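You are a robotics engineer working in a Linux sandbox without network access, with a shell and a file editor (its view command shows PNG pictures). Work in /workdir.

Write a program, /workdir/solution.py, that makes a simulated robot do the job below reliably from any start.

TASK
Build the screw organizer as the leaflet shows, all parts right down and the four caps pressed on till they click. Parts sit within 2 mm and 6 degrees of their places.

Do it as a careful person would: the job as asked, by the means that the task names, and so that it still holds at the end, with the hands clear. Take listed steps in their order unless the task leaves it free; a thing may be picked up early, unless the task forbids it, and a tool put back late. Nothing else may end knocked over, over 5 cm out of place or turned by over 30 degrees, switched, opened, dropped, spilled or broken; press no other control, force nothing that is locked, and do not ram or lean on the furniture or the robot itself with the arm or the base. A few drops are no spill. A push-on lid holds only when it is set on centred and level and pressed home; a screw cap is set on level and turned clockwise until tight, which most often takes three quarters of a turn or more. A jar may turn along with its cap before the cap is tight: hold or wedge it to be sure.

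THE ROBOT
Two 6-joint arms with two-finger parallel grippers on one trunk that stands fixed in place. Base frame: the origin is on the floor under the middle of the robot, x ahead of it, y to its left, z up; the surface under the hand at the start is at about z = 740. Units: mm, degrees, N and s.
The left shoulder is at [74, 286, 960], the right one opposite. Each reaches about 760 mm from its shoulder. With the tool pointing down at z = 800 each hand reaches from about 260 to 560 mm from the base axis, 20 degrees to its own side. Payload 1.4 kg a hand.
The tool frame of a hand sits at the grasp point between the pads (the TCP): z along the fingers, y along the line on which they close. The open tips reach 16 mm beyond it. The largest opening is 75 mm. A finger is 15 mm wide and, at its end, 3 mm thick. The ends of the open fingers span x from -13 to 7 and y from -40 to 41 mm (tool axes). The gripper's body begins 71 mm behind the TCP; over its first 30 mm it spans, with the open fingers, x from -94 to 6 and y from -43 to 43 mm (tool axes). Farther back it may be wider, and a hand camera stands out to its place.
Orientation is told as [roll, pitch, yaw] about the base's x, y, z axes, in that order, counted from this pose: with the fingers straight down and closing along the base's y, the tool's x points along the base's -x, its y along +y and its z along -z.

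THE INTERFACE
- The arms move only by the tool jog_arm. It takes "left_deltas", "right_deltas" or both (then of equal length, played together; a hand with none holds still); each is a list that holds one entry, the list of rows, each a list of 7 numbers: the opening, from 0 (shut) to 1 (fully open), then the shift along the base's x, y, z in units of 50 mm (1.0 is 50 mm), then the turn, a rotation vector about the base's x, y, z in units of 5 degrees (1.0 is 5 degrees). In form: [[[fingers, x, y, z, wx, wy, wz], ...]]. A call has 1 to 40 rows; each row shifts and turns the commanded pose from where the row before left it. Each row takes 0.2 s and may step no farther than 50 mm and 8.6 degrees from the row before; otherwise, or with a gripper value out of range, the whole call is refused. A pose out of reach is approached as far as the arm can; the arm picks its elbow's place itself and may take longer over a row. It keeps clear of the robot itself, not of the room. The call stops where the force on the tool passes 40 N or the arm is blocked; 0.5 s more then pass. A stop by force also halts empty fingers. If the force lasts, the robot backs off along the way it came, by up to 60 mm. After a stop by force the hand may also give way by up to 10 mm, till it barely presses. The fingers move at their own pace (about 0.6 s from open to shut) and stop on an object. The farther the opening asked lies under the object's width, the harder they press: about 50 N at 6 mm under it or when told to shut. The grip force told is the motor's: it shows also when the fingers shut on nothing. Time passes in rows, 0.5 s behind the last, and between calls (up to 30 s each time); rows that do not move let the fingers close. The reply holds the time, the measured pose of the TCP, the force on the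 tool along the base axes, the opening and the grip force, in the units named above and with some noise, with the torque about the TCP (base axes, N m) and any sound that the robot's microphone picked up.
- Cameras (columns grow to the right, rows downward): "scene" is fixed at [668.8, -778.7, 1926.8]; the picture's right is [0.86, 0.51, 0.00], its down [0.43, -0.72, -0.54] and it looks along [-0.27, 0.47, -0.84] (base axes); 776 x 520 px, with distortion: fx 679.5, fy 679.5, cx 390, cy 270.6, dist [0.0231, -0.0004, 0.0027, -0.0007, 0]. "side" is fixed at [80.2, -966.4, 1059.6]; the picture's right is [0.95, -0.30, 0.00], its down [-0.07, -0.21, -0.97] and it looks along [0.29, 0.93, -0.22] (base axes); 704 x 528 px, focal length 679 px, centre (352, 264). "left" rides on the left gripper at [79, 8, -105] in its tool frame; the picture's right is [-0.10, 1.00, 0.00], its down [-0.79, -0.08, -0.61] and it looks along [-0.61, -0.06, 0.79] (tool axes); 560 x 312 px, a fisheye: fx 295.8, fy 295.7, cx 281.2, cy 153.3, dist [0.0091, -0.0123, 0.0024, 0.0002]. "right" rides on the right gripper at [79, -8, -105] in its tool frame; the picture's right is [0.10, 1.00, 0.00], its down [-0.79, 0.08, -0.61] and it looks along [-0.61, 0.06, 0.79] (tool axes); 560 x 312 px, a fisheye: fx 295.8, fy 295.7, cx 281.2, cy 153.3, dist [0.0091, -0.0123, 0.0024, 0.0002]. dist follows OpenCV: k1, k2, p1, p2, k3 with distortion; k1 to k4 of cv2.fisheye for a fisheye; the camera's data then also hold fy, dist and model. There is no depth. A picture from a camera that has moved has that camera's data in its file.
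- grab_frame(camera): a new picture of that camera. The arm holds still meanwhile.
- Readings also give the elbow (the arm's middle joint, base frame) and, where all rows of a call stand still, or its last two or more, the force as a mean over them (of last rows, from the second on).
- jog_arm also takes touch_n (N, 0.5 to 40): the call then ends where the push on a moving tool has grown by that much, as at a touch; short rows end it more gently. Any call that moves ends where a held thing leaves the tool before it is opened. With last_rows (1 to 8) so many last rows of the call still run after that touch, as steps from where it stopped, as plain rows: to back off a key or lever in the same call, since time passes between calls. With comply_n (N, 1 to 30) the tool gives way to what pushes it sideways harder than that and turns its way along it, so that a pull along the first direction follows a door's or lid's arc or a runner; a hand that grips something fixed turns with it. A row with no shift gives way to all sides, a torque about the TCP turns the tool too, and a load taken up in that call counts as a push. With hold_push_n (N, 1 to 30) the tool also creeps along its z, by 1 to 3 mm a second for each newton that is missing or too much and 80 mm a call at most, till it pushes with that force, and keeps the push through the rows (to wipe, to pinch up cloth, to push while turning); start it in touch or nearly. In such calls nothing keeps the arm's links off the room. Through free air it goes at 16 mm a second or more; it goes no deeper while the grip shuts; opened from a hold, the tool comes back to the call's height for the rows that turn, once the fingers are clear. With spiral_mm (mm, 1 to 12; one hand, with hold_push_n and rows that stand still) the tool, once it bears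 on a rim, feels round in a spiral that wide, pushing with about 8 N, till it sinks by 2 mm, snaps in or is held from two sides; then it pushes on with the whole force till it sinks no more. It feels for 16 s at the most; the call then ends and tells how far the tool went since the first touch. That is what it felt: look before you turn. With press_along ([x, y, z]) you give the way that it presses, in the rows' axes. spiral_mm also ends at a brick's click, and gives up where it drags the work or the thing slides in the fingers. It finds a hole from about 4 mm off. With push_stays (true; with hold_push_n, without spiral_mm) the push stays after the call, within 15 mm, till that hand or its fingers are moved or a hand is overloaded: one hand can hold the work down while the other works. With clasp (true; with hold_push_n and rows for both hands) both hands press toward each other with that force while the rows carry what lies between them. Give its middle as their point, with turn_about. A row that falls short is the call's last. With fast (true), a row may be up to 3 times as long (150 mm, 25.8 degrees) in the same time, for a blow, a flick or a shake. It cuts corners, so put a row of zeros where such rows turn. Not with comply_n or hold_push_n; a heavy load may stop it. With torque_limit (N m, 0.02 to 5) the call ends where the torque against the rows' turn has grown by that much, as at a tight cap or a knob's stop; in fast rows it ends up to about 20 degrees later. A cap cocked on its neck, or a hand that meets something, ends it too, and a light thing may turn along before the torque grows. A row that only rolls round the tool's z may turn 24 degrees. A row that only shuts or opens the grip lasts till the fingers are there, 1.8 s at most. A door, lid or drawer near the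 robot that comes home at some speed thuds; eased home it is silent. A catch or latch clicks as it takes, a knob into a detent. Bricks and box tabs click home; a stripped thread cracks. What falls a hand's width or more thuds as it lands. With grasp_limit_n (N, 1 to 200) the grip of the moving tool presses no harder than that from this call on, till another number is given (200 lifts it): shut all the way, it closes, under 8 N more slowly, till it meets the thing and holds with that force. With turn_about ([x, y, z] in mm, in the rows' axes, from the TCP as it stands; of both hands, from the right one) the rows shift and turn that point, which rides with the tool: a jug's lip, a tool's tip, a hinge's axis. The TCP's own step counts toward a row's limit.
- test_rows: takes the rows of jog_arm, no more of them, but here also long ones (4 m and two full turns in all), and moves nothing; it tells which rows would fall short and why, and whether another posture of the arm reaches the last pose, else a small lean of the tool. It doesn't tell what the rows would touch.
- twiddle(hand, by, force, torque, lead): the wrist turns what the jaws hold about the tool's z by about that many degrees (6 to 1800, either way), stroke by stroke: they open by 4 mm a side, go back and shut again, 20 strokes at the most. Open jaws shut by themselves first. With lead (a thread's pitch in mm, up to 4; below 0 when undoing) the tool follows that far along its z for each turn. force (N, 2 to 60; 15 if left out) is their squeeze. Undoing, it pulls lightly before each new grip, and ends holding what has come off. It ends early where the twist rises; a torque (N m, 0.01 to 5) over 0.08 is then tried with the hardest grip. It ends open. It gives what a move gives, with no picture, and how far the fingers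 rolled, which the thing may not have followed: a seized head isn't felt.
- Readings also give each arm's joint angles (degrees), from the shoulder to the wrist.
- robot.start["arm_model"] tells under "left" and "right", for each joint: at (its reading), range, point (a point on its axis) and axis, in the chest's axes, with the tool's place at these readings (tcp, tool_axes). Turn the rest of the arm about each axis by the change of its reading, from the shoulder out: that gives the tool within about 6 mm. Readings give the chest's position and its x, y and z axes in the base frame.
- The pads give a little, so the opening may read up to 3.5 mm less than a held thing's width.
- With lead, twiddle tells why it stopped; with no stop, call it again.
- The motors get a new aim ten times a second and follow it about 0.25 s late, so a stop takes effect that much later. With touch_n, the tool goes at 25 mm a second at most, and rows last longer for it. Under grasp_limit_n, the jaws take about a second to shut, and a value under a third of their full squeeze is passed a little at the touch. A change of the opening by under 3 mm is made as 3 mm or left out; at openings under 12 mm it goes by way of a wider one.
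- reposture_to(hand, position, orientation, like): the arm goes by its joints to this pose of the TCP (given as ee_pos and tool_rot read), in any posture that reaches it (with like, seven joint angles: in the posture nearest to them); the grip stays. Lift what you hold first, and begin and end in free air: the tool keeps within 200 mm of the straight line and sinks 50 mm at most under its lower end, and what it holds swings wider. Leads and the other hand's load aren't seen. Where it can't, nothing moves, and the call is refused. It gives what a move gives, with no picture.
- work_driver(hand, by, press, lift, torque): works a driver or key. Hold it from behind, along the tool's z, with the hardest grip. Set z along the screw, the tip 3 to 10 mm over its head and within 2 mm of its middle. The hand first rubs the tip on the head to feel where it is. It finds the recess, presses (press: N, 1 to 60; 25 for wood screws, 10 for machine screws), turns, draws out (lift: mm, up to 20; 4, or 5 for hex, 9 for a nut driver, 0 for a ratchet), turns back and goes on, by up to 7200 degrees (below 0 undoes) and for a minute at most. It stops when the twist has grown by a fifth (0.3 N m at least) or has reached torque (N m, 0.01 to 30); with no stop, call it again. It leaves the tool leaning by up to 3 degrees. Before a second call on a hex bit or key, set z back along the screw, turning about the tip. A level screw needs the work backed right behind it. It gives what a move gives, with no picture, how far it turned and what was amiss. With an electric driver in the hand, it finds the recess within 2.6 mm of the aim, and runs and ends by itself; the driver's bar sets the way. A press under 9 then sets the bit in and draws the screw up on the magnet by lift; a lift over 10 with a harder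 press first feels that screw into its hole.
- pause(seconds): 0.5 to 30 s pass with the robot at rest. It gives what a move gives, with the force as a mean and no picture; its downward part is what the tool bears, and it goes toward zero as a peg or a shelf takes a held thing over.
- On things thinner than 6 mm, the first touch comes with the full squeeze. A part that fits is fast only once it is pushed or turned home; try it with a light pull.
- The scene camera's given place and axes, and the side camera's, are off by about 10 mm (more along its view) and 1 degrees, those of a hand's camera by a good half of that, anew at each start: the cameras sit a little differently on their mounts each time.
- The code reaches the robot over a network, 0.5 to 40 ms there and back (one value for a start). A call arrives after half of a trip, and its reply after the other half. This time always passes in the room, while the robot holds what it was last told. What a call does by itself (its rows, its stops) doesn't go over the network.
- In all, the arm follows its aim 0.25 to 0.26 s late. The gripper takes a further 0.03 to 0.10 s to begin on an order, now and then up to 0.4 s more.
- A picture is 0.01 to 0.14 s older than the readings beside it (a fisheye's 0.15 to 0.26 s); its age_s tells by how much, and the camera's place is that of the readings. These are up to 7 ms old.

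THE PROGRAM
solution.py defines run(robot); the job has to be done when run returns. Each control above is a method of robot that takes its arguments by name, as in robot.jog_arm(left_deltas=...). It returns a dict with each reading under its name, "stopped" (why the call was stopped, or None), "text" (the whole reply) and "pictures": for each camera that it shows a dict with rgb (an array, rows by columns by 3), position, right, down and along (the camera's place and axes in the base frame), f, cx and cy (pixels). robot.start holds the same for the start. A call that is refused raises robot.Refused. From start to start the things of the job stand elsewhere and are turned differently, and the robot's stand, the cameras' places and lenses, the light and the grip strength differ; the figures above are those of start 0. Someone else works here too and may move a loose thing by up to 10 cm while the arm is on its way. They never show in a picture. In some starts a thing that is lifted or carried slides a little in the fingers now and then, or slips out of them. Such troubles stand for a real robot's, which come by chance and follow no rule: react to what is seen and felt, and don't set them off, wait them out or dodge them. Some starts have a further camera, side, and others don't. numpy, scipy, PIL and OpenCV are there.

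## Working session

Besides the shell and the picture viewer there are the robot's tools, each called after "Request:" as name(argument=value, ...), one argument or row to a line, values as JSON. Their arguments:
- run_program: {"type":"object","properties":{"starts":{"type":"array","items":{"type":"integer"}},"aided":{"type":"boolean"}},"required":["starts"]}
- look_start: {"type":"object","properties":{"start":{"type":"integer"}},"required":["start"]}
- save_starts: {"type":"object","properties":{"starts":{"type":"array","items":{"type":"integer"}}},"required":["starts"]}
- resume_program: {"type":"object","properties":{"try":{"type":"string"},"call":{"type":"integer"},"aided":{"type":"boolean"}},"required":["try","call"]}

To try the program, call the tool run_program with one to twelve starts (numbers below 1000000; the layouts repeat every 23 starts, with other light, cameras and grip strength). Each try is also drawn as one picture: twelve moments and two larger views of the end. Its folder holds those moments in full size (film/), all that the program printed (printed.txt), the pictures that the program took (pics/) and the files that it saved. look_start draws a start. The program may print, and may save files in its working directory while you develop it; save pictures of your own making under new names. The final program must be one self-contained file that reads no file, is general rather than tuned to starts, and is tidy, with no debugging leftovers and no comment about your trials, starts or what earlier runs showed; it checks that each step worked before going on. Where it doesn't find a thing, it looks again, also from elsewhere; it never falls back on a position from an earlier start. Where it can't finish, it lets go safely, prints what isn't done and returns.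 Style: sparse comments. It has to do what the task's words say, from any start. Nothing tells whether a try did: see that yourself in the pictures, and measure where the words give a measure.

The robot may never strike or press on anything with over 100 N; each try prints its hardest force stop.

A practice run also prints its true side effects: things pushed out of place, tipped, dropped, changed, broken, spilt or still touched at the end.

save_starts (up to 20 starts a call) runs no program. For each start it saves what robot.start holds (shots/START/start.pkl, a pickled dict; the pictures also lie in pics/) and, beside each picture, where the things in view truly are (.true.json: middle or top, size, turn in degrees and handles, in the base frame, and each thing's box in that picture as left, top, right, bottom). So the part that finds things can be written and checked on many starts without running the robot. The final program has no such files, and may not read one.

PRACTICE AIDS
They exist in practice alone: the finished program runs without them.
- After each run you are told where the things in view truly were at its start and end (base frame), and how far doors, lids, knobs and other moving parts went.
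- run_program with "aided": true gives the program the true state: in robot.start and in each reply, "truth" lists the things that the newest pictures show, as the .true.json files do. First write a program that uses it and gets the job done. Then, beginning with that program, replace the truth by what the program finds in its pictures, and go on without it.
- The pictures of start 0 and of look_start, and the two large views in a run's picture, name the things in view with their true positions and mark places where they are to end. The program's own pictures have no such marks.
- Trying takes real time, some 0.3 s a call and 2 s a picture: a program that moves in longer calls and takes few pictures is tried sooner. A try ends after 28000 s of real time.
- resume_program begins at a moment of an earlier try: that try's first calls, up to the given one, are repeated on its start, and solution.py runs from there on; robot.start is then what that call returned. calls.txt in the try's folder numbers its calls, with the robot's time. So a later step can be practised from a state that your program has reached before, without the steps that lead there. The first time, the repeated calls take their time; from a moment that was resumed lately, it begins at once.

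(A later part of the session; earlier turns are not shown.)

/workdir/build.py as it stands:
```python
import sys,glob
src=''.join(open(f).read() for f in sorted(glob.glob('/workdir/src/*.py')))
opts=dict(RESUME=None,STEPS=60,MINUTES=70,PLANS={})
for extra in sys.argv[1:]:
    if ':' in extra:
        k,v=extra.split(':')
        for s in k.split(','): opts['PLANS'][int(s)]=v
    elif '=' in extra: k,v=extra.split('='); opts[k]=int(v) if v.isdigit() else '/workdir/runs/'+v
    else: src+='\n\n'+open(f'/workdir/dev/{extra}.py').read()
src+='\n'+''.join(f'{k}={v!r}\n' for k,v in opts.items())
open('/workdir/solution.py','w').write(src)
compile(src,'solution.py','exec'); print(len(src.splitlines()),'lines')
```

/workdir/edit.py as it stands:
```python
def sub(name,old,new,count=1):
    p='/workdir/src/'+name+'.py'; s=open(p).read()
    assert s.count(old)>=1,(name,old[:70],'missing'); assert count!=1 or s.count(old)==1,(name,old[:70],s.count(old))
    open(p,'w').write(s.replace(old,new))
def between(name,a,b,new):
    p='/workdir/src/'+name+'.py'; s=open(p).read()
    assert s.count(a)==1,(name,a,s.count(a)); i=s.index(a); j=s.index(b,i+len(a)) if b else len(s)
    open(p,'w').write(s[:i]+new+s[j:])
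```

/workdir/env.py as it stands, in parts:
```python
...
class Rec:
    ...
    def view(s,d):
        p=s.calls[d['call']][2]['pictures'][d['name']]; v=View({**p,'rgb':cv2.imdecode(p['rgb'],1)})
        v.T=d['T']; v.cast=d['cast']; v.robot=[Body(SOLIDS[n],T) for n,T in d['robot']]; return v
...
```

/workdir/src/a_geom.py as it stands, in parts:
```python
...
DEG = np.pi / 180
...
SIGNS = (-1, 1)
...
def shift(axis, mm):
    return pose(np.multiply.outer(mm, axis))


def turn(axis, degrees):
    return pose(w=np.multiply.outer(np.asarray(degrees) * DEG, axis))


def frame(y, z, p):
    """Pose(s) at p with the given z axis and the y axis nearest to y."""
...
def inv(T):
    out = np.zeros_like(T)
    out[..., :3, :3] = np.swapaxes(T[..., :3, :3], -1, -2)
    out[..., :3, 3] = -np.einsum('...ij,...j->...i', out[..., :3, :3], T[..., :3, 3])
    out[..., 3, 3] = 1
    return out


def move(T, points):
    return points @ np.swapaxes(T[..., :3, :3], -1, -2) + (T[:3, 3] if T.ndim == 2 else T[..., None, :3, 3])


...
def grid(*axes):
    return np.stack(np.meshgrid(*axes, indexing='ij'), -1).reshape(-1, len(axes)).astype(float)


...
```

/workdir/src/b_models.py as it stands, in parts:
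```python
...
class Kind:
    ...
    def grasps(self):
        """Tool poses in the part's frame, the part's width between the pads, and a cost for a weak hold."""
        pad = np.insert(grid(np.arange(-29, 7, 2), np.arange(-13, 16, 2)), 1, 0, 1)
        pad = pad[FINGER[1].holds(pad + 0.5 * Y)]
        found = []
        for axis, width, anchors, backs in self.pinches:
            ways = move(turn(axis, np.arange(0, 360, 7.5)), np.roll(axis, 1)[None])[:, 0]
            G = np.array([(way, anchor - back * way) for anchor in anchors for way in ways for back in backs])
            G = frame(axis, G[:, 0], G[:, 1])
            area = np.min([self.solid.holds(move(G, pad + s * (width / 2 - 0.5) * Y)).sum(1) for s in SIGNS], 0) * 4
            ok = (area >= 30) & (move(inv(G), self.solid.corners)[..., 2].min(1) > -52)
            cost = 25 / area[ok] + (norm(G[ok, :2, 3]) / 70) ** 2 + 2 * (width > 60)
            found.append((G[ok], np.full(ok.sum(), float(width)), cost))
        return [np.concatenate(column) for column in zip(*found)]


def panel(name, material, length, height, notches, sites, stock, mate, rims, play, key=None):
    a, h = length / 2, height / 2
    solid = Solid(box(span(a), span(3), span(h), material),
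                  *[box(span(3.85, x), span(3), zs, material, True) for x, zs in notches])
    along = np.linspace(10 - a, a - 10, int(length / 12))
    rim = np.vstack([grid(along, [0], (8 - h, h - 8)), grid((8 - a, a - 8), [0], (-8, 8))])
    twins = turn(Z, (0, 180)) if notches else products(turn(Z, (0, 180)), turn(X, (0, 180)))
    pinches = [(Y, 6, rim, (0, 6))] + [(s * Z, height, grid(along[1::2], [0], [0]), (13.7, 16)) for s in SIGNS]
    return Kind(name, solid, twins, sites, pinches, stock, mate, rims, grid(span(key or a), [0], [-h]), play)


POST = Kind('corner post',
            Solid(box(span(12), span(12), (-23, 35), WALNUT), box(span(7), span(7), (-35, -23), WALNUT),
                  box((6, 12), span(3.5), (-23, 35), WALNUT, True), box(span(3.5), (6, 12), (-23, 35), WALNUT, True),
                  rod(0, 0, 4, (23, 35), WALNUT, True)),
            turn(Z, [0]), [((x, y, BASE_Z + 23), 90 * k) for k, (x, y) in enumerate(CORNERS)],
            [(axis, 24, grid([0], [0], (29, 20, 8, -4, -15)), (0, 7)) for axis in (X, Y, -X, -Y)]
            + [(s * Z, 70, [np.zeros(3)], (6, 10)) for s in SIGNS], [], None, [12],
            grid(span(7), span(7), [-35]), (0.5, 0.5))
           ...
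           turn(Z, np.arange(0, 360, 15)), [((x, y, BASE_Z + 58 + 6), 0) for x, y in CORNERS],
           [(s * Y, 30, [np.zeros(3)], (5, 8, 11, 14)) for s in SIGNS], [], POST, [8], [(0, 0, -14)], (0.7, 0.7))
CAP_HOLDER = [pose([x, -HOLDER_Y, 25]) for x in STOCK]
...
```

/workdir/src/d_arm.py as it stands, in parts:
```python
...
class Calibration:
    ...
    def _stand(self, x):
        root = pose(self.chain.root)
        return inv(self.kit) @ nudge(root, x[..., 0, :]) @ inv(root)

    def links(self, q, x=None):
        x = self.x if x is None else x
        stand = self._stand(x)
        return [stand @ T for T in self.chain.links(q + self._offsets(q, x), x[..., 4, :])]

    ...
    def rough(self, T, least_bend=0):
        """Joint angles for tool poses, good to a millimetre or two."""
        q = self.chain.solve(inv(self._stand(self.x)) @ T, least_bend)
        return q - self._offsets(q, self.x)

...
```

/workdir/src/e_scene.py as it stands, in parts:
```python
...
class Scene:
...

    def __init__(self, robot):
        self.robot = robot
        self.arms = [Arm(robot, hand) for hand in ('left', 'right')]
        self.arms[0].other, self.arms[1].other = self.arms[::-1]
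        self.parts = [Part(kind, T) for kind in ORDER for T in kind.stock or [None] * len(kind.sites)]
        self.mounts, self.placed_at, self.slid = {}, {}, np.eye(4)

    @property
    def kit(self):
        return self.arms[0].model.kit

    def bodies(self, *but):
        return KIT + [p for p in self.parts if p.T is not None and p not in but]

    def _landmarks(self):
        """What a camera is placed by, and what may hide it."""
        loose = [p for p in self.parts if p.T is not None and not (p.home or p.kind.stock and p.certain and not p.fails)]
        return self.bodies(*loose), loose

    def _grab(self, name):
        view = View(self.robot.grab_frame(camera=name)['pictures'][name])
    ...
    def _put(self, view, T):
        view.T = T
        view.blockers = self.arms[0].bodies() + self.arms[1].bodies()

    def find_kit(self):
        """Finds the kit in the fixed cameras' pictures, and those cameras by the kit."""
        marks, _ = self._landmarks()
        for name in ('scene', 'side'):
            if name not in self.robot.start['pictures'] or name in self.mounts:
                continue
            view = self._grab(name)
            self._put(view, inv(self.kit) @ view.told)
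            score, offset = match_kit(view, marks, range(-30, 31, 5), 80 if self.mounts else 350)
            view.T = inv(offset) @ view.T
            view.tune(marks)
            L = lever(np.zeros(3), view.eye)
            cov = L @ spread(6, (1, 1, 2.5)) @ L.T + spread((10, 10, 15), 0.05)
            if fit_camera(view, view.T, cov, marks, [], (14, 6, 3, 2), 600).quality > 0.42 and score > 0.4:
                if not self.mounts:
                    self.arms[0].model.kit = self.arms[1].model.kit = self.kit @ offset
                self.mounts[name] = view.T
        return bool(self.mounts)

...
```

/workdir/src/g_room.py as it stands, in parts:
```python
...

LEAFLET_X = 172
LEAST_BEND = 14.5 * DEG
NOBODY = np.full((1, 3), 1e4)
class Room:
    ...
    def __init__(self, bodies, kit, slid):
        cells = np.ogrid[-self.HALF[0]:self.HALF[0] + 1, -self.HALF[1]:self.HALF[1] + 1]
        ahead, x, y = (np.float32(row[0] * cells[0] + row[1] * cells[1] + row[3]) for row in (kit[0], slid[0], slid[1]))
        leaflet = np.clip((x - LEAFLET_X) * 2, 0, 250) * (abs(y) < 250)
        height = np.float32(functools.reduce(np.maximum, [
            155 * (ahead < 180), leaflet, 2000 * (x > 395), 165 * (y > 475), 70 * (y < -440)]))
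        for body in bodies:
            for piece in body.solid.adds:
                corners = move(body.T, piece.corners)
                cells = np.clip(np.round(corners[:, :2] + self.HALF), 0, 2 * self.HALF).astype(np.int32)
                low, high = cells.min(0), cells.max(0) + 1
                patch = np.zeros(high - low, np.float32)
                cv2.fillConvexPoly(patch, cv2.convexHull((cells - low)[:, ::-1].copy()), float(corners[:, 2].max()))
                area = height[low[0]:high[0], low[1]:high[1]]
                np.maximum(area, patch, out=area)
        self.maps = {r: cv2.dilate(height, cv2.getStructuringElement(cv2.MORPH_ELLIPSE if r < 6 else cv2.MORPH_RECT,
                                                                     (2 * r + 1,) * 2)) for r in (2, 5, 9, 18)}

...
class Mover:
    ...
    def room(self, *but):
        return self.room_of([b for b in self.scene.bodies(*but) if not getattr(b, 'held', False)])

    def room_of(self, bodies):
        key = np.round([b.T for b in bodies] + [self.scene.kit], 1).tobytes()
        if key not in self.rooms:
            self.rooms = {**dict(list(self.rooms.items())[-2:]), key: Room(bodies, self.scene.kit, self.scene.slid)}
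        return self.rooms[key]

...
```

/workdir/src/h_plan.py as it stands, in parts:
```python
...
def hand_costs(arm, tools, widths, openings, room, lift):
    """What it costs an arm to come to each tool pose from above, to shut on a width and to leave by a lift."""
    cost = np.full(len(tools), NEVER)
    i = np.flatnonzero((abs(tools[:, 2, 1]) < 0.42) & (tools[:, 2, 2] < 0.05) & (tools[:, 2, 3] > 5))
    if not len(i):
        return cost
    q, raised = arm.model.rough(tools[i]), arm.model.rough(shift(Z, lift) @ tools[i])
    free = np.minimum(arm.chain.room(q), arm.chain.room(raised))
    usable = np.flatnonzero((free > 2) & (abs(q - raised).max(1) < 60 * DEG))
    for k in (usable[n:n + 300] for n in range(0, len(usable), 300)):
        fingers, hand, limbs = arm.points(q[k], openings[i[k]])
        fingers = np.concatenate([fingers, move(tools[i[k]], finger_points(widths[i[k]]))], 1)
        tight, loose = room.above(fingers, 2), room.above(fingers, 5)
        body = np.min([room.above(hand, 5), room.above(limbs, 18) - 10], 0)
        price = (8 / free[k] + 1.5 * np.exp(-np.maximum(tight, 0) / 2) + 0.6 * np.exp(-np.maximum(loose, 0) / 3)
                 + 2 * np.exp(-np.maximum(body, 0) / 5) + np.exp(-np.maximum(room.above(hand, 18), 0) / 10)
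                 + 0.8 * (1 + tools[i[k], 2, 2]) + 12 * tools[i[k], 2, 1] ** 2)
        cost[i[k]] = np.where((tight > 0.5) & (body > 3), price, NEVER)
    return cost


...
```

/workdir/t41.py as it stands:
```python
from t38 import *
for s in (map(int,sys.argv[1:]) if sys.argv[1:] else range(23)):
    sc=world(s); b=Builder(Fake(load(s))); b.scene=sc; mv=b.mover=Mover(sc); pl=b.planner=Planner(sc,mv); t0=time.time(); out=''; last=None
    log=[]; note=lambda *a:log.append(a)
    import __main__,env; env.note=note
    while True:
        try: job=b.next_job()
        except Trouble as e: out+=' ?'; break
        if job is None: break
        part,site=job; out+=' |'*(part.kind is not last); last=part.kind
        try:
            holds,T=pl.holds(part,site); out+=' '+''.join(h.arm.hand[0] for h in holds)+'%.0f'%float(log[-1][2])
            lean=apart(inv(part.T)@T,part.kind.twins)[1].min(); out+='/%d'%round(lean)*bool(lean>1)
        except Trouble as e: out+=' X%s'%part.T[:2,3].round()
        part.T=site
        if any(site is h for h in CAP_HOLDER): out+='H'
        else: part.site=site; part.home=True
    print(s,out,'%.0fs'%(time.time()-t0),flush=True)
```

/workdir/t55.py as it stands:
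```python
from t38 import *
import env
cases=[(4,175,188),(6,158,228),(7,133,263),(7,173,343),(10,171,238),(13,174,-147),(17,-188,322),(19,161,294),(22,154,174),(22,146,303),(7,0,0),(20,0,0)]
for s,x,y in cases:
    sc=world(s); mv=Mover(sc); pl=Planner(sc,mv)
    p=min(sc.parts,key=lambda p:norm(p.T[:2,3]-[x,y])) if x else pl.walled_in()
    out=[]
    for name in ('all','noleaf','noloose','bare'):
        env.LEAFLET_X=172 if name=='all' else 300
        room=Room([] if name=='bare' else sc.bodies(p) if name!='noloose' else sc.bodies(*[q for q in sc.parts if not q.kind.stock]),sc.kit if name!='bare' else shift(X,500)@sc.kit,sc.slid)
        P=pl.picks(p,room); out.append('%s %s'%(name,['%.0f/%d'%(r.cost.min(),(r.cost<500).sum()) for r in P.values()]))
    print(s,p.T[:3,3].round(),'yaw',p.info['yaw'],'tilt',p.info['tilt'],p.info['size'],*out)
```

```bash
cd /workdir; cat > /tmp/e.py <<'E'
from edit import *
sub('d_arm','''    def links(self, q, x=None):
        x = self.x''','''    @property
    def stand(self):
        return self._stand(self.x)

    def links(self, q, x=None):
        x = self.x''')
sub('d_arm','inv(self._stand(self.x)) @ T','inv(self.stand) @ T')
sub('e_scene','''        return self.arms[0].model.kit

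''','''        """The kit's pose in the robot's base frame."""
        return inv(self.arms[0].model.stand)

''')
sub('e_scene','''            self._put(view, inv(self.kit) @ view.told)''','''            kit = self.arms[0].model.kit
            self._put(view, inv(kit) @ view.told)''')
sub('e_scene','model.kit = self.kit @ offset','model.kit = kit @ offset')
sub('g_room','LEAFLET_X = 172\n','LEAFLET_X, BEAM_X, BEAM_TOP = 186, 168, 120\n')
sub('g_room','155 * (ahead < 180)','BEAM_TOP * (ahead < BEAM_X)')
sub('g_room','''key = np.round([b.T for b in bodies] + [self.scene.kit], 1).tobytes()''','''key = np.round([b.T for b in bodies] + [self.scene.kit / 30], 1).tobytes()''')
sub('h_plan','''arm.model.rough(shift(Z, lift) @ tools[i])
    free = np.minimum(arm.chain.room(q), arm.chain.room(raised))
    usable = np.flatnonzero((free > 2) & (abs(q - raised).max(1) < 60 * DEG))''','''arm.model.rough(shift(Z, lift) @ tools[i], LEAST_BEND)
    free = np.minimum(arm.chain.room(q), arm.chain.room(raised))
    usable = np.flatnonzero((free > 2) & (abs(q - raised).max(1) < 60 * DEG))''')
sub('b_models','''        for axis, width, anchors, backs in self.pinches:
            ways = move(turn(axis, np.arange(0, 360, 7.5))''','''        for axis, width, anchors, backs, step in self.pinches:
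            ways = move(turn(axis, np.arange(0, 360, step))''')
sub('b_models','''[(Y, 6, rim, (0, 6))] + [(s * Z, height, grid(along[1::2], [0], [0]), (13.7, 16)) for s in SIGNS]''',
'''[(Y, 6, rim, (0, 6), 7.5)] + [(s * Z, height, grid(along[1::2], [0], [0]), (13.7, 16), 7.5) for s in SIGNS]''')
sub('b_models','''            [(axis, 24, grid([0], [0], (29, 20, 8, -4, -15)), (0, 7)) for axis in (X, Y, -X, -Y)]
            + [(s * Z, 70, [np.zeros(3)], (6, 10)) for s in SIGNS], [], None, [12],''','''            [(axis, 24, grid([0], [0], heights), backs, step) for axis in (X, Y, -X, -Y)
             for heights, backs, step in (((29, 20, 8, -4, -15), (0, 7), 7.5), ((32, -19), (11, 15), 2))]
            + [(s * Z, 70, [np.zeros(3)], (6, 10, 14), 2.5) for s in SIGNS], [], None, [12],''')
sub('b_models','''(5, 8, 11, 14)) for s in SIGNS], [], POST''','''(5, 8, 11, 14), 7.5) for s in SIGNS], [], POST''')
E
PYTHONPATH=. python /tmp/e.py; sed -i 's/env.LEAFLET_X=172 if/env.LEAFLET_X=186 if/' t55.py; python t55.py; (python t41.py 7 10 17 22 &  python t41.py 13 20 4 6; wait)
```

```text
4 [175. 188.  12.] yaw 93.0 tilt 90 [24.0, 24.0, 70.0] all ['2/17', '1000/0'] noleaf ['2/17', '1000/0'] noloose ['2/32', '1000/0'] bare ['1/63', '1000/0']
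6 [158. 228.  12.] yaw 92.0 tilt 90 [24.0, 24.0, 70.0] all ['1/25', '1000/0'] noleaf ['1/32', '1000/0'] noloose ['1/32', '1000/0'] bare ['0/101', '1000/0']
7 [133. 263.  35.] yaw 84.0 tilt 0 [24.0, 24.0, 70.0] all ['1000/0', '1000/0'] noleaf ['1000/0', '1000/0'] noloose ['1000/0', '1000/0'] bare ['2/7', '2/10']
7 [173. 343.  35.] yaw 177.0 tilt 0 [24.0, 24.0, 70.0] all ['6/1', '1000/0'] noleaf ['6/1', '1000/0'] noloose ['6/1', '1000/0'] bare ['2/11', '1000/0']
10 [171. 238.  35.] yaw -154.0 tilt 0 [24.0, 24.0, 70.0] all ['1000/0', '3/6'] noleaf ['1000/0', '3/6'] noloose ['1000/0', '2/6'] bare ['1000/0', '1/17']
13 [ 174. -147.    8.] yaw 169.0 tilt 180 [30.0, 30.0, 22.0] all ['1000/0', '1/6'] noleaf ['1000/0', '1/18'] noloose ['1000/0', '1/18'] bare ['1000/0', '1/24']
17 [-188.  322.   12.] yaw -93.0 tilt 90 [24.0, 24.0, 70.0] all ['2/4', '1000/0'] noleaf ['2/4', '1000/0'] noloose ['2/4', '1000/0'] bare ['0/277', '1/23']
19 [161. 294.  12.] yaw -93.0 tilt 90 [24.0, 24.0, 70.0] all ['1/13', '1000/0'] noleaf ['1/13', '1000/0'] noloose ['1/13', '1000/0'] bare ['1/84', '1000/0']
22 [154. 174.  12.] yaw 72.0 tilt 90 [24.0, 24.0, 70.0] all ['1000/0', '1000/0'] noleaf ['1000/0', '1000/0'] noloose ['1000/0', '1000/0'] bare ['1/17', '1000/0']
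22 [146. 303.  35.] yaw 69.0 tilt 0 [24.0, 24.0, 70.0] all ['1/18', '1000/0'] noleaf ['1/18', '1000/0'] noloose ['1/18', '1000/0'] bare ['1/89', '1000/0']
7 [ 123. -101.   13.] yaw 174.0 tilt 34 [30.0, 30.0, 22.0] all ['1000/0', '3/6'] noleaf ['1000/0', '3/6'] noloose ['1000/0', '3/6'] bare ['1000/0', '1/28']
20 [138. -81.  13.] yaw 27.0 tilt 34 [30.0, 30.0, 22.0] all ['1000/0', '1/8'] noleaf ['1000/0', '1/8'] noloose ['1000/0', '1/12'] bare ['1000/0', '1/20']
13  | r1 l1 l1 l1 | r1 r1 | r1 r1 | l2 l1 | l2 l1 | l3 r2 r2 rl10 41s
7  | rlr22H | X[133. 263.] lrl25 r0 r1 | r13/9 r2 | r2 r1 | lr38/11 r10/6 | r2 r1 | r4 r3 r2 r2 48s
20  | rlr21H | r2 r2 r1 r0 | r2 r12/9 | r1 r2 | lr37/11 r10/6 | r2 r1 | r2 r2 r2 r2 49s
10  | r2H | r4 r1 r3 r0 | r2 r12/9 | r2 r1 | lr38/11 r10/6 | r1 r2 | r3 r3 r2 r2 49s
4  | lr10 l1 l2 l0 | r2 r4 | r2 r2 | l5 l4 | l1 l2 | l3 r4 r2 r2 46s
17  | l1 lr11 l1 lr10 | r1 r1 | r1 r1 | l1 l1 | l2 l1 | rl10 r2 r2 r2 54s
22  | r1 X[154. 174.] l1 l6 | r2 r11/9 | r1 r1 | lr20 lr20/9 | r3 l3 | r5 r3 r2 r2 36s
6  | r5H | l1 lr9 lr9 lr9 | r1 r1 | r1 r1 | l5 l1 | r2 l1 | r2 r3 r1 r2 54s
```

```bash
cd /workdir; python build.py log full MINUTES=75; cp solution.py runs/sol015.py
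```

```text
2607 lines
```

Request:
run_program(
  starts=[70,71,72,73,74,75,77,78,79,80,82,86],
)

```text
start 70: the program ran to its end; ended at 616 s after 494 calls; force stops 0; side effects: og long is still touched; picture: runs/015_start70/film.png
truly, at the start (base frame, mm): corner post middle [335.0, 280.0, 775.0], turned -55.0 degrees; corner post middle [318.0, 218.0, 775.0], turned -136.0 degrees; corner post middle [674.0, 363.0, 775.0], turned -144.0 degrees; corner post middle [633.0, 208.0, 775.0], turned 93.0 degrees; long wall middle [582.0, 340.0, 778.0], turned -90.0 degrees; long wall middle [524.0, 340.0, 778.0], turned -90.0 degrees; short wall middle [466.0, 340.0, 778.0], turned -90.0 degrees; short wall middle [408.0, 340.0, 778.0], turned -90.0 degrees; long divider middle [524.0, -280.0, 777.0], turned -90.0 degrees; cross divider middle [408.0, -280.0, 775.0], turned -90.0 degrees; long divider middle [582.0, -280.0, 777.0], turned -90.0 degrees; cross divider middle [466.0, -280.0, 775.0], turned -90.0 degrees; post cap middle [330.0, -171.0, 751.0], turned 134.0 degrees; post cap middle [467.0, -167.0, 760.0], turned -118.0 degrees; post cap middle [524.0, -138.0, 762.0], turned -90.0 degrees; post cap middle [636.0, -101.0, 751.0], turned 52.0 degrees
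truly, at the end (base frame, mm): corner post middle [425.0, -70.0, 790.0], turned 0.0 degrees; corner post middle [425.0, 130.0, 790.0], turned -90.0 degrees; corner post middle [565.0, 130.0, 790.0], turned 180.0 degrees; corner post middle [565.0, -70.0, 790.0], turned 91.0 degrees; long wall middle [582.0, 340.0, 778.0], turned -90.0 degrees; long wall middle [524.0, 340.0, 778.0], turned -90.0 degrees; short wall middle [466.0, 340.0, 778.0], turned -90.0 degrees; short wall middle [408.0, 340.0, 778.0], turned -90.0 degrees; long divider middle [517.0, 30.0, 791.0], turned 90.0 degrees; cross divider middle [408.0, -280.0, 775.0], turned -90.0 degrees; long divider middle [471.0, 29.0, 796.0], turned -90.0 degrees; cross divider middle [466.0, -280.0, 775.0], turned -90.0 degrees; post cap middle [330.0, -171.0, 751.0], turned 134.0 degrees; post cap middle [467.0, -167.0, 760.0], turned -118.0 degrees; post cap middle [524.0, -138.0, 762.0], turned -90.0 degrees; post cap middle [636.0, -101.0, 751.0], turned 52.0 degrees
Trying again: the right hand has met something
Trying again: the right hand has met something
Trying again: the left arm was stopped: out of reach
Trying again: the right arm was stopped: out of reach
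Trying again: the right arm was stopped: out of reach
Trying again: the right arm was stopped: out of reach
Trying again: the right arm was stopped: out of reach
Trying again: the right arm was stopped: out of reach
Trying again: the right arm was stopped: out of reach
Trying again: the right arm was stopped: out of reach
Withdrawing: the right arm was stopped: out of reach
Withdrawing: the right arm was stopped: out of reach
Withdrawing: the right arm was stopped: out of reach
Withdrawing: the right arm was stopped: out of reach
home 5

start 71: the program ran to its end; ended at 1451 s after 1139 calls; force stops 0; side effects: none; picture: runs/015_start71/film.png
truly, at the start (base frame, mm): corner post middle [312.0, 330.0, 775.0], turned -35.0 degrees; corner post middle [281.0, 403.0, 752.0], turned 86.0 degrees; corner post middle [584.0, 404.0, 775.0], turned -62.0 degrees; corner post middle [580.0, 222.0, 775.0], turned 31.0 degrees; long wall middle [532.0, 340.0, 778.0], turned -90.0 degrees; long wall middle [474.0, 340.0, 778.0], turned -90.0 degrees; short wall middle [416.0, 340.0, 778.0], turned -90.0 degrees; short wall middle [358.0, 340.0, 778.0], turned -90.0 degrees; long divider middle [474.0, -280.0, 777.0], turned -90.0 degrees; cross divider middle [358.0, -280.0, 775.0], turned -90.0 degrees; long divider middle [532.0, -280.0, 777.0], turned -90.0 degrees; cross divider middle [416.0, -280.0, 775.0], turned -90.0 degrees; post cap middle [302.0, -153.0, 751.0], turned 97.0 degrees; post cap middle [386.0, -171.0, 760.0], turned -178.0 degrees; post cap middle [474.0, -138.0, 762.0], turned -90.0 degrees; post cap middle [581.0, -110.0, 751.0], turned -32.0 degrees
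truly, at the end (base frame, mm): corner post middle [375.0, 130.0, 790.0], turned -90.0 degrees; corner post middle [515.0, -71.0, 790.0], turned 90.0 degrees; corner post middle [515.0, 129.0, 790.0], turned 180.0 degrees; corner post middle [375.0, -70.0, 790.0], turned 0.0 degrees; long wall middle [515.0, 29.0, 796.0], turned 90.0 degrees; long wall middle [375.0, 30.0, 796.0], turned -90.0 degrees; short wall middle [445.0, 129.0, 796.0], turned 180.0 degrees; short wall middle [445.0, -71.0, 796.0], turned 180.0 degrees; long divider middle [468.0, 30.0, 791.0], turned -90.0 degrees; cross divider middle [445.0, -4.0, 793.0], turned -180.0 degrees; long divider middle [423.0, 29.0, 791.0], turned -90.0 degrees; cross divider middle [446.0, 62.0, 793.0], turned -179.0 degrees; post cap middle [515.0, 129.0, 828.0], turned 148.0 degrees; post cap middle [515.0, -71.0, 828.0], turned 37.0 degrees; post cap middle [375.0, -70.0, 828.0], turned 65.0 degrees; post cap middle [375.0, 130.0, 828.0], turned 21.0 degrees
Trying again: the long divider has slid in the hand
Trying again: the right arm was stopped: stopped in row 6 (right hand): the held thing left the tool; the commanded pose is now the measured one
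Trying again: the left arm was stopped: stopped in row 6 (left hand): the held thing left the tool; the commanded pose is now the measured one
home 16

start 72: the program ran to its end; ended at 1583 s after 1269 calls; force stops 0; side effects: og button is still touched; picture: runs/015_start72/film.png
truly, at the start (base frame, mm): corner post middle [305.0, 175.0, 775.0], turned -76.0 degrees; corner post middle [280.0, -198.0, 752.0], turned 92.0 degrees; corner post middle [474.0, 98.0, 785.0], turned -90.0 degrees; corner post middle [623.0, 225.0, 775.0], turned 164.0 degrees; long wall middle [532.0, 240.0, 778.0], turned -90.0 degrees; long wall middle [474.0, 240.0, 778.0], turned -90.0 degrees; short wall middle [416.0, 240.0, 778.0], turned -90.0 degrees; short wall middle [358.0, 240.0, 778.0], turned -90.0 degrees; long divider middle [474.0, -380.0, 777.0], turned -90.0 degrees; cross divider middle [358.0, -380.0, 775.0], turned -90.0 degrees; long divider middle [532.0, -380.0, 777.0], turned -90.0 degrees; cross divider middle [416.0, -380.0, 775.0], turned -90.0 degrees; post cap middle [273.0, -271.0, 751.0], turned -148.0 degrees; post cap middle [408.0, -215.0, 760.0], turned 67.0 degrees; post cap middle [474.0, -238.0, 762.0], turned -90.0 degrees; post cap middle [532.0, -238.0, 762.0], turned -90.0 degrees
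truly, at the end (base frame, mm): corner post middle [515.0, -170.0, 790.0], turned 90.0 degrees; corner post middle [375.0, -170.0, 790.0], turned 0.0 degrees; corner post middle [375.0, 30.0, 790.0], turned -90.0 degrees; corner post middle [515.0, 30.0, 790.0], turned -180.0 degrees; long wall middle [515.0, -70.0, 796.0], turned 90.0 degrees; long wall middle [375.0, -71.0, 796.0], turned -90.0 degrees; short wall middle [445.0, 30.0, 796.0], turned 0.0 degrees; short wall middle [445.0, -170.0, 796.0], turned -180.0 degrees; long divider middle [467.0, -70.0, 791.0], turned 90.0 degrees; cross divider middle [445.0, -37.0, 793.0], turned 0.0 degrees; long divider middle [422.0, -71.0, 791.0], turned -90.0 degrees; cross divider middle [444.0, -104.0, 793.0], turned 1.0 degrees; post cap middle [515.0, 30.0, 829.0], turned -78.0 degrees; post cap middle [515.0, -170.0, 828.0], turned 60.0 degrees; post cap middle [375.0, -170.0, 828.0], turned -14.0 degrees; post cap middle [375.0, 30.0, 828.0], turned -53.0 degrees
Trying again: the left hand has met something
Trying again: the long wall has slid in the hand
Trying again: the left arm was stopped: stopped in row 5 (left hand): the arm was blocked (hand on something outside); the commanded pose is now the measured one
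Trying again: the left hand has met something
home 15

start 73: the program ran to its end; ended at 1269 s after 1073 calls; force stops 0; side effects: none; picture: runs/015_start73/film.png
truly, at the start (base frame, mm): corner post middle [338.0, 320.0, 775.0], turned -65.0 degrees; corner post middle [352.0, 206.0, 775.0], turned -60.0 degrees; corner post middle [670.0, 218.0, 752.0], turned 93.0 degrees; corner post middle [647.0, 275.0, 775.0], turned 43.0 degrees; long wall middle [582.0, 340.0, 778.0], turned -90.0 degrees; long wall middle [524.0, 340.0, 778.0], turned -90.0 degrees; short wall middle [466.0, 340.0, 778.0], turned -90.0 degrees; short wall middle [408.0, 340.0, 778.0], turned -90.0 degrees; long divider middle [524.0, -280.0, 777.0], turned -90.0 degrees; cross divider middle [408.0, -280.0, 775.0], turned -90.0 degrees; long divider middle [582.0, -280.0, 777.0], turned -90.0 degrees; cross divider middle [466.0, -280.0, 775.0], turned -90.0 degrees; post cap middle [363.0, -202.0, 751.0], turned 139.0 degrees; post cap middle [470.0, -182.0, 760.0], turned -104.0 degrees; post cap middle [524.0, -138.0, 762.0], turned -90.0 degrees; post cap middle [633.0, -106.0, 751.0], turned -135.0 degrees
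truly, at the end (base frame, mm): corner post middle [422.0, 130.0, 790.0], turned -90.0 degrees; corner post middle [562.0, 128.0, 790.0], turned 179.0 degrees; corner post middle [560.0, -72.0, 790.0], turned 87.0 degrees; corner post middle [421.0, -70.0, 790.0], turned 0.0 degrees; long wall middle [581.0, 338.0, 778.0], turned -91.0 degrees; long wall middle [523.0, 338.0, 778.0], turned -91.0 degrees; short wall middle [465.0, 339.0, 778.0], turned -91.0 degrees; short wall middle [407.0, 340.0, 778.0], turned -91.0 degrees; long divider middle [531.0, 17.0, 770.0], turned -97.0 degrees; cross divider middle [401.0, -280.0, 775.0], turned -91.0 degrees; long divider middle [496.0, 26.0, 775.0], turned -92.0 degrees; cross divider middle [338.0, -79.0, 766.0], turned -80.0 degrees; post cap middle [359.0, -202.0, 751.0], turned 138.0 degrees; post cap middle [464.0, -183.0, 760.0], turned -105.0 degrees; post cap middle [519.0, -139.0, 762.0], turned -91.0 degrees; post cap middle [633.0, -106.0, 751.0], turned -135.0 degrees
Trying again: the left hand has met something
Trying again: the cross divider has slid in the hand
Trying again: the right arm was held up
Trying again: the right arm was stopped: out of reach
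Trying again: the right arm was held up
Trying again: the cross divider has slid in the hand
Trying again: the cross divider is not seen in the hand
Trying again: the left arm was stopped: stopped in row 5 (left hand): the arm was blocked; the commanded pose is now the measured one
Trying again: the cross divider has slid in the hand
Trying again: the cross divider has slid in the hand
Trying again: the cross divider has slid in the hand
home 6

start 74: the program ran to its end; ended at 1422 s after 1248 calls; force stops 0; side effects: og wall is still touched; picture: runs/015_start74/film.png
truly, at the start (base frame, mm): corner post middle [337.0, 115.0, 775.0], turned 93.0 degrees; corner post middle [355.0, 287.0, 775.0], turned -4.0 degrees; corner post middle [642.0, 265.0, 775.0], turned -31.0 degrees; corner post middle [651.0, 367.0, 775.0], turned 137.0 degrees; long wall middle [582.0, 340.0, 778.0], turned -90.0 degrees; long wall middle [524.0, 340.0, 778.0], turned -90.0 degrees; short wall middle [466.0, 340.0, 778.0], turned -90.0 degrees; short wall middle [408.0, 340.0, 778.0], turned -90.0 degrees; long divider middle [524.0, -280.0, 777.0], turned -90.0 degrees; cross divider middle [408.0, -280.0, 775.0], turned -90.0 degrees; long divider middle [582.0, -280.0, 777.0], turned -90.0 degrees; cross divider middle [466.0, -280.0, 775.0], turned -90.0 degrees; post cap middle [392.0, -171.0, 760.0], turned -55.0 degrees; post cap middle [466.0, -138.0, 762.0], turned -90.0 degrees; post cap middle [524.0, -138.0, 762.0], turned -90.0 degrees; post cap middle [650.0, -103.0, 751.0], turned 179.0 degrees
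truly, at the end (base frame, mm): corner post middle [565.0, 130.0, 790.0], turned -179.0 degrees; corner post middle [425.0, 130.0, 790.0], turned -91.0 degrees; corner post middle [425.0, -73.0, 791.0], turned 0.0 degrees; corner post middle [565.0, -70.0, 790.0], turned 90.0 degrees; long wall middle [425.0, 30.0, 796.0], turned 90.0 degrees; long wall middle [566.0, 29.0, 796.0], turned 90.0 degrees; short wall middle [493.0, -72.0, 852.0], turned -177.0 degrees; short wall middle [495.0, 129.0, 796.0], turned 180.0 degrees; long divider middle [517.0, 30.0, 791.0], turned 90.0 degrees; cross divider middle [494.0, -3.0, 793.0], turned 180.0 degrees; long divider middle [472.0, 30.0, 791.0], turned -90.0 degrees; cross divider middle [494.0, 63.0, 793.0], turned -179.0 degrees; post cap middle [393.0, -171.0, 760.0], turned -55.0 degrees; post cap middle [466.0, -138.0, 762.0], turned -90.0 degrees; post cap middle [524.0, -138.0, 762.0], turned -90.0 degrees; post cap middle [650.0, -103.0, 751.0], turned 179.0 degrees
Trying again: the left arm was held up
Trying again: the long wall has slid in the hand
Trying again: the long wall has slid in the hand
home 11

start 75: the program did not end by itself; ended at 672 s after 345 calls; force stops 0; side effects: none; picture: runs/015_start75/film.png
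truly, at the start (base frame, mm): corner post middle [277.0, 296.0, 752.0], turned -170.0 degrees; corner post middle [280.0, 126.0, 775.0], turned 78.0 degrees; corner post middle [609.0, 220.0, 752.0], turned 64.0 degrees; corner post middle [603.0, 158.0, 752.0], turned 92.0 degrees; long wall middle [532.0, 240.0, 778.0], turned -90.0 degrees; long wall middle [474.0, 240.0, 778.0], turned -90.0 degrees; short wall middle [416.0, 240.0, 778.0], turned -90.0 degrees; short wall middle [358.0, 240.0, 778.0], turned -90.0 degrees; long divider middle [474.0, -380.0, 777.0], turned -90.0 degrees; cross divider middle [358.0, -380.0, 775.0], turned -90.0 degrees; long divider middle [532.0, -380.0, 777.0], turned -90.0 degrees; cross divider middle [416.0, -380.0, 775.0], turned -90.0 degrees; post cap middle [306.0, -305.0, 751.0], turned 33.0 degrees; post cap middle [415.0, -263.0, 760.0], turned 1.0 degrees; post cap middle [485.0, -215.0, 760.0], turned -173.0 degrees; post cap middle [532.0, -238.0, 762.0], turned -90.0 degrees
truly, at the end (base frame, mm): corner post middle [375.0, -170.0, 790.0], turned 0.0 degrees; corner post middle [515.0, 30.0, 790.0], turned 180.0 degrees; corner post middle [609.0, 220.0, 752.0], turned 64.0 degrees; corner post middle [515.0, -170.0, 790.0], turned 91.0 degrees; long wall middle [532.0, 240.0, 778.0], turned -90.0 degrees; long wall middle [474.0, 240.0, 778.0], turned -90.0 degrees; short wall middle [416.0, 240.0, 778.0], turned -90.0 degrees; short wall middle [358.0, 240.0, 778.0], turned -90.0 degrees; long divider middle [474.0, -380.0, 777.0], turned -90.0 degrees; cross divider middle [358.0, -380.0, 775.0], turned -90.0 degrees; long divider middle [532.0, -380.0, 777.0], turned -90.0 degrees; cross divider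 middle [416.0, -380.0, 775.0], turned -90.0 degrees; post cap middle [306.0, -305.0, 751.0], turned 33.0 degrees; post cap middle [415.0, -263.0, 760.0], turned 1.0 degrees; post cap middle [485.0, -215.0, 760.0], turned -172.0 degrees; post cap middle [532.0, -238.0, 762.0], turned -90.0 degrees
Trying again: no way to a place where the hands can meet

start 77: the program ran to its end; ended at 1212 s after 1054 calls; force stops 0; side effects: none; picture: runs/015_start77/film.png
truly, at the start (base frame, mm): corner post middle [319.0, 368.0, 775.0], turned 158.0 degrees; corner post middle [316.0, 238.0, 775.0], turned -156.0 degrees; corner post middle [474.0, 198.0, 785.0], turned -90.0 degrees; corner post middle [574.0, 316.0, 775.0], turned -169.0 degrees; long wall middle [532.0, 340.0, 778.0], turned -90.0 degrees; long wall middle [474.0, 340.0, 778.0], turned -90.0 degrees; short wall middle [416.0, 340.0, 778.0], turned -90.0 degrees; short wall middle [358.0, 340.0, 778.0], turned -90.0 degrees; long divider middle [474.0, -280.0, 777.0], turned -90.0 degrees; cross divider middle [358.0, -280.0, 775.0], turned -90.0 degrees; long divider middle [532.0, -280.0, 777.0], turned -90.0 degrees; cross divider middle [416.0, -280.0, 775.0], turned -90.0 degrees; post cap middle [346.0, -185.0, 760.0], turned -90.0 degrees; post cap middle [416.0, -138.0, 762.0], turned -90.0 degrees; post cap middle [474.0, -138.0, 762.0], turned -90.0 degrees; post cap middle [532.0, -138.0, 762.0], turned -90.0 degrees
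truly, at the end (base frame, mm): corner post middle [426.0, -299.0, 762.0], turned 101.0 degrees; corner post middle [332.0, 132.0, 767.0], turned -94.0 degrees; corner post middle [333.0, -72.0, 768.0], turned 180.0 degrees; corner post middle [574.0, 151.0, 759.0], turned 97.0 degrees; long wall middle [564.0, 14.0, 753.0], turned 91.0 degrees; long wall middle [308.0, 31.0, 755.0], turned 90.0 degrees; short wall middle [446.0, 129.0, 796.0], turned 179.0 degrees; short wall middle [425.0, -153.0, 773.0], turned 70.0 degrees; long divider middle [422.0, 29.0, 791.0], turned -90.0 degrees; cross divider middle [444.0, 62.0, 793.0], turned 180.0 degrees; long divider middle [467.0, 29.0, 791.0], turned -90.0 degrees; cross divider middle [444.0, -4.0, 793.0], turned 180.0 degrees; post cap middle [612.0, 156.0, 755.0], turned 86.0 degrees; post cap middle [415.0, -138.0, 762.0], turned -90.0 degrees; post cap middle [389.0, -306.0, 764.0], turned 101.0 degrees; post cap middle [531.0, -138.0, 762.0], turned -90.0 degrees
Trying again: the short wall has slid in the hand
Trying again: the right arm was stopped: out of reach
Trying again: the right arm was held up
Trying again: the right arm was held up
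Trying again: the right arm was held up
Trying again: the right arm was held up
Trying again: the right arm was held up
Trying again: the right arm was held up
Trying again: the right arm was held up
Trying again: the right arm was stopped: out of reach
Trying again: the right arm was held up
Withdrawing: the right arm was stopped: out of reach
Withdrawing: the right arm was stopped: out of reach
Withdrawing: the right arm was stopped: out of reach
Withdrawing: the right arm was stopped: stopped in row 11 (right hand): the held thing left the tool; the commanded pose is now the measured one
home 13

start 78: the program ran to its end; ended at 1484 s after 1296 calls; force stops 0; side effects: none; picture: runs/015_start78/film.png
truly, at the start (base frame, mm): corner post middle [251.0, 198.0, 775.0], turned -111.0 degrees; corner post middle [234.0, 365.0, 775.0], turned 8.0 degrees; corner post middle [534.0, 234.0, 775.0], turned 155.0 degrees; corner post middle [540.0, 295.0, 775.0], turned 12.0 degrees; long wall middle [482.0, 340.0, 778.0], turned -90.0 degrees; long wall middle [424.0, 340.0, 778.0], turned -90.0 degrees; short wall middle [366.0, 340.0, 778.0], turned -90.0 degrees; short wall middle [308.0, 340.0, 778.0], turned -90.0 degrees; long divider middle [424.0, -280.0, 777.0], turned -90.0 degrees; cross divider middle [308.0, -280.0, 775.0], turned -90.0 degrees; long divider middle [482.0, -280.0, 777.0], turned -90.0 degrees; cross divider middle [366.0, -280.0, 775.0], turned -90.0 degrees; post cap middle [264.0, -231.0, 751.0], turned -41.0 degrees; post cap middle [366.0, -138.0, 762.0], turned -90.0 degrees; post cap middle [424.0, -138.0, 762.0], turned -90.0 degrees; post cap middle [543.0, -141.0, 751.0], turned 42.0 degrees
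truly, at the end (base frame, mm): corner post middle [465.0, 130.0, 790.0], turned -179.0 degrees; corner post middle [325.0, 130.0, 790.0], turned -90.0 degrees; corner post middle [465.0, -70.0, 790.0], turned 90.0 degrees; corner post middle [325.0, -70.0, 790.0], turned 0.0 degrees; long wall middle [465.0, 30.0, 796.0], turned 90.0 degrees; long wall middle [325.0, 29.0, 796.0], turned 90.0 degrees; short wall middle [395.0, 129.0, 796.0], turned -180.0 degrees; short wall middle [395.0, -70.0, 796.0], turned -180.0 degrees; long divider middle [417.0, 29.0, 791.0], turned -90.0 degrees; cross divider middle [395.0, -3.0, 793.0], turned 179.0 degrees; long divider middle [372.0, 30.0, 791.0], turned -90.0 degrees; cross divider middle [395.0, 62.0, 793.0], turned 178.0 degrees; post cap middle [465.0, -70.0, 828.0], turned 92.0 degrees; post cap middle [465.0, 130.0, 828.0], turned -38.0 degrees; post cap middle [325.0, -70.0, 828.0], turned 100.0 degrees; post cap middle [325.0, 130.0, 828.0], turned 24.0 degrees
home 16

start 79: the program ran to its end; ended at 937 s after 723 calls; force stops 0; side effects: none; picture: runs/015_start79/film.png
truly, at the start (base frame, mm): corner post middle [401.0, -246.0, 775.0], turned -129.0 degrees; corner post middle [398.0, 144.0, 775.0], turned 155.0 degrees; corner post middle [669.0, 42.0, 775.0], turned -163.0 degrees; corner post middle [716.0, 18.0, 775.0], turned -154.0 degrees; long wall middle [632.0, 90.0, 778.0], turned -90.0 degrees; long wall middle [574.0, 90.0, 778.0], turned -90.0 degrees; short wall middle [516.0, 90.0, 778.0], turned -90.0 degrees; short wall middle [458.0, 90.0, 778.0], turned -90.0 degrees; long divider middle [574.0, -530.0, 777.0], turned -90.0 degrees; cross divider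 middle [458.0, -530.0, 775.0], turned -90.0 degrees; long divider middle [632.0, -530.0, 777.0], turned -90.0 degrees; cross divider middle [516.0, -530.0, 775.0], turned -90.0 degrees; post cap middle [409.0, -436.0, 751.0], turned 87.0 degrees; post cap middle [516.0, -388.0, 762.0], turned -90.0 degrees; post cap middle [574.0, -388.0, 762.0], turned -90.0 degrees; post cap middle [678.0, -367.0, 751.0], turned 172.0 degrees
truly, at the end (base frame, mm): corner post middle [475.0, -320.0, 790.0], turned -1.0 degrees; corner post middle [615.0, -321.0, 790.0], turned 89.0 degrees; corner post middle [615.0, -121.0, 790.0], turned 180.0 degrees; corner post middle [475.0, -120.0, 790.0], turned -90.0 degrees; long wall middle [632.0, 90.0, 778.0], turned -90.0 degrees; long wall middle [475.0, -219.0, 796.0], turned -90.0 degrees; short wall middle [516.0, 90.0, 778.0], turned -90.0 degrees; short wall middle [458.0, 90.0, 778.0], turned -90.0 degrees; long divider middle [567.0, -220.0, 791.0], turned 90.0 degrees; cross divider middle [544.0, -188.0, 793.0], turned 1.0 degrees; long divider middle [522.0, -221.0, 791.0], turned 90.0 degrees; cross divider middle [545.0, -254.0, 793.0], turned 1.0 degrees; post cap middle [409.0, -436.0, 751.0], turned 87.0 degrees; post cap middle [515.0, -388.0, 762.0], turned -90.0 degrees; post cap middle [573.0, -388.0, 762.0], turned -90.0 degrees; post cap middle [678.0, -367.0, 751.0], turned 172.0 degrees
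Trying again: the right hand has met something
Trying again: the right hand has met something
Trying again: the right hand has met something
Trying again: the right hand has met something
Trying again: the right hand has met something
Trying again: the right hand has met something
Trying again: no grasp takes the long wall to its place
Trying again: no grasp takes the long wall to its place
Trying again: no grasp takes the long wall to its place
Trying again: no grasp takes the long wall to its place
Trying again: no grasp takes the long wall to its place
Trying again: no grasp takes the long wall to its place
Trying again: no grasp takes the long wall to its place
Trying again: no grasp takes the long wall to its place
Trying again: no grasp takes the long wall to its place
Trying again: no grasp takes the long wall to its place
Trying again: no grasp takes the long wall to its place
home 9

start 80: the program ran to its end; ended at 1344 s after 1176 calls; force stops 0; side effects: og button is still touched; picture: runs/015_start80/film.png
truly, at the start (base frame, mm): corner post middle [296.0, 269.0, 775.0], turned 99.0 degrees; corner post middle [274.0, 160.0, 775.0], turned 174.0 degrees; corner post middle [611.0, 298.0, 775.0], turned -50.0 degrees; corner post middle [573.0, 347.0, 775.0], turned 159.0 degrees; long wall middle [532.0, 290.0, 778.0], turned -90.0 degrees; long wall middle [474.0, 290.0, 778.0], turned -90.0 degrees; short wall middle [416.0, 290.0, 778.0], turned -90.0 degrees; short wall middle [358.0, 290.0, 778.0], turned -90.0 degrees; long divider middle [474.0, -330.0, 777.0], turned -90.0 degrees; cross divider middle [358.0, -330.0, 775.0], turned -90.0 degrees; long divider middle [532.0, -330.0, 777.0], turned -90.0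 degrees; cross divider middle [416.0, -330.0, 775.0], turned -90.0 degrees; post cap middle [306.0, -180.0, 751.0], turned 91.0 degrees; post cap middle [416.0, -188.0, 762.0], turned -90.0 degrees; post cap middle [474.0, -188.0, 762.0], turned -90.0 degrees; post cap middle [580.0, -102.0, 751.0], turned 137.0 degrees
truly, at the end (base frame, mm): corner post middle [515.0, 80.0, 790.0], turned 180.0 degrees; corner post middle [515.0, -120.0, 790.0], turned 90.0 degrees; corner post middle [375.0, 80.0, 790.0], turned -92.0 degrees; corner post middle [375.0, -121.0, 790.0], turned 0.0 degrees; long wall middle [515.0, -20.0, 796.0], turned 90.0 degrees; long wall middle [375.0, -20.0, 796.0], turned -90.0 degrees; short wall middle [445.0, -121.0, 796.0], turned -180.0 degrees; short wall middle [445.0, 79.0, 796.0], turned 0.0 degrees; long divider middle [422.0, -21.0, 791.0], turned 90.0 degrees; cross divider middle [445.0, 13.0, 793.0], turned 1.0 degrees; long divider middle [467.0, -20.0, 791.0], turned 90.0 degrees; cross divider middle [444.0, -53.0, 793.0], turned 2.0 degrees; post cap middle [306.0, -180.0, 751.0], turned 91.0 degrees; post cap middle [416.0, -188.0, 762.0], turned -90.0 degrees; post cap middle [513.0, -120.0, 839.0], turned 97.0 degrees; post cap middle [580.0, -102.0, 751.0], turned 137.0 degrees
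Trying again: the long wall does not go in
home 12

start 82: the program ran to its end; ended at 1439 s after 1182 calls; force stops 0; side effects: none; picture: runs/015_start82/film.png
truly, at the start (base frame, mm): corner post middle [403.0, 386.0, 784.0], turned 55.0 degrees; corner post middle [428.0, 182.0, 784.0], turned 100.0 degrees; corner post middle [612.0, 274.0, 775.0], turned -4.0 degrees; corner post middle [588.0, 193.0, 775.0], turned -176.0 degrees; long wall middle [532.0, 290.0, 778.0], turned -90.0 degrees; long wall middle [474.0, 290.0, 778.0], turned -90.0 degrees; short wall middle [416.0, 290.0, 778.0], turned -90.0 degrees; short wall middle [358.0, 290.0, 778.0], turned -90.0 degrees; long divider middle [474.0, -330.0, 777.0], turned -90.0 degrees; cross divider middle [358.0, -330.0, 775.0], turned -90.0 degrees; long divider middle [532.0, -330.0, 777.0], turned -90.0 degrees; cross divider middle [416.0, -330.0, 775.0], turned -90.0 degrees; post cap middle [320.0, -181.0, 751.0], turned -172.0 degrees; post cap middle [416.0, -188.0, 762.0], turned -90.0 degrees; post cap middle [474.0, -188.0, 762.0], turned -90.0 degrees; post cap middle [619.0, -167.0, 751.0], turned 169.0 degrees
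truly, at the end (base frame, mm): corner post middle [375.0, -120.0, 790.0], turned 0.0 degrees; corner post middle [515.0, -120.0, 790.0], turned 89.0 degrees; corner post middle [375.0, 81.0, 790.0], turned -90.0 degrees; corner post middle [515.0, 81.0, 790.0], turned 180.0 degrees; long wall middle [515.0, -19.0, 796.0], turned 90.0 degrees; long wall middle [375.0, -19.0, 796.0], turned 90.0 degrees; short wall middle [445.0, -119.0, 796.0], turned 180.0 degrees; short wall middle [358.0, 290.0, 778.0], turned -90.0 degrees; long divider middle [468.0, -20.0, 791.0], turned 90.0 degrees; cross divider middle [446.0, -53.0, 793.0], turned 0.0 degrees; long divider middle [423.0, -20.0, 791.0], turned 90.0 degrees; cross divider middle [446.0, 13.0, 793.0], turned 0.0 degrees; post cap middle [320.0, -181.0, 751.0], turned -172.0 degrees; post cap middle [416.0, -188.0, 762.0], turned -90.0 degrees; post cap middle [474.0, -188.0, 762.0], turned -90.0 degrees; post cap middle [619.0, -167.0, 751.0], turned 169.0 degrees
Trying again: the long divider has slid in the hand
Trying again: the cross divider is not seen in the hand
Trying again: the right arm was stopped: out of reach
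Trying again: the right arm was held up
Trying again: the long wall is not in its place
home 10

start 86: the program ran to its end; ended at 443 s after 260 calls; force stops 0; side effects: none; picture: runs/015_start86/film.png
truly, at the start (base frame, mm): corner post middle [339.0, 204.0, 761.0], turned -114.0 degrees; corner post middle [207.0, 302.0, 752.0], turned -93.0 degrees; corner post middle [572.0, 263.0, 775.0], turned -77.0 degrees; corner post middle [519.0, 177.0, 775.0], turned 162.0 degrees; long wall middle [482.0, 290.0, 778.0], turned -90.0 degrees; long wall middle [424.0, 290.0, 778.0], turned -90.0 degrees; short wall middle [366.0, 290.0, 778.0], turned -90.0 degrees; short wall middle [308.0, 291.0, 778.0], turned -90.0 degrees; long divider middle [424.0, -330.0, 777.0], turned -90.0 degrees; cross divider middle [308.0, -330.0, 775.0], turned -90.0 degrees; long divider middle [482.0, -330.0, 777.0], turned -90.0 degrees; cross divider middle [366.0, -330.0, 775.0], turned -90.0 degrees; post cap middle [224.0, -259.0, 751.0], turned 149.0 degrees; post cap middle [366.0, -188.0, 762.0], turned -90.0 degrees; post cap middle [424.0, -188.0, 762.0], turned -90.0 degrees; post cap middle [531.0, -165.0, 751.0], turned 152.0 degrees
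truly, at the end (base frame, mm): corner post middle [325.0, -120.0, 790.0], turned 0.0 degrees; corner post middle [207.0, 302.0, 752.0], turned -93.0 degrees; corner post middle [465.0, 80.0, 790.0], turned -180.0 degrees; corner post middle [325.0, 80.0, 790.0], turned -90.0 degrees; long wall middle [482.0, 290.0, 778.0], turned -90.0 degrees; long wall middle [424.0, 290.0, 778.0], turned -90.0 degrees; short wall middle [366.0, 290.0, 778.0], turned -90.0 degrees; short wall middle [306.0, 291.0, 778.0], turned -90.0 degrees; long divider middle [424.0, -330.0, 777.0], turned -90.0 degrees; cross divider middle [308.0, -330.0, 775.0], turned -90.0 degrees; long divider middle [482.0, -330.0, 777.0], turned -90.0 degrees; cross divider middle [366.0, -330.0, 775.0], turned -90.0 degrees; post cap middle [224.0, -259.0, 751.0], turned 149.0 degrees; post cap middle [366.0, -188.0, 762.0], turned -90.0 degrees; post cap middle [424.0, -188.0, 762.0], turned -90.0 degrees; post cap middle [531.0, -165.0, 751.0], turned 152.0 degrees
Trying again: no grasp takes the corner post to its place
Trying again: no grasp takes the corner post to its place
Trying again: no grasp takes the corner post to its place
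Trying again: no grasp takes the corner post to its place
Trying again: no grasp takes the corner post to its place
Trying again: no grasp takes the corner post to its place
Trying again: no grasp takes the corner post to its place
Trying again: no grasp takes the corner post to its place
Trying again: no grasp takes the corner post to its place
Trying again: no grasp takes the corner post to its place
Trying again: no grasp takes the corner post to its place
home 3
```

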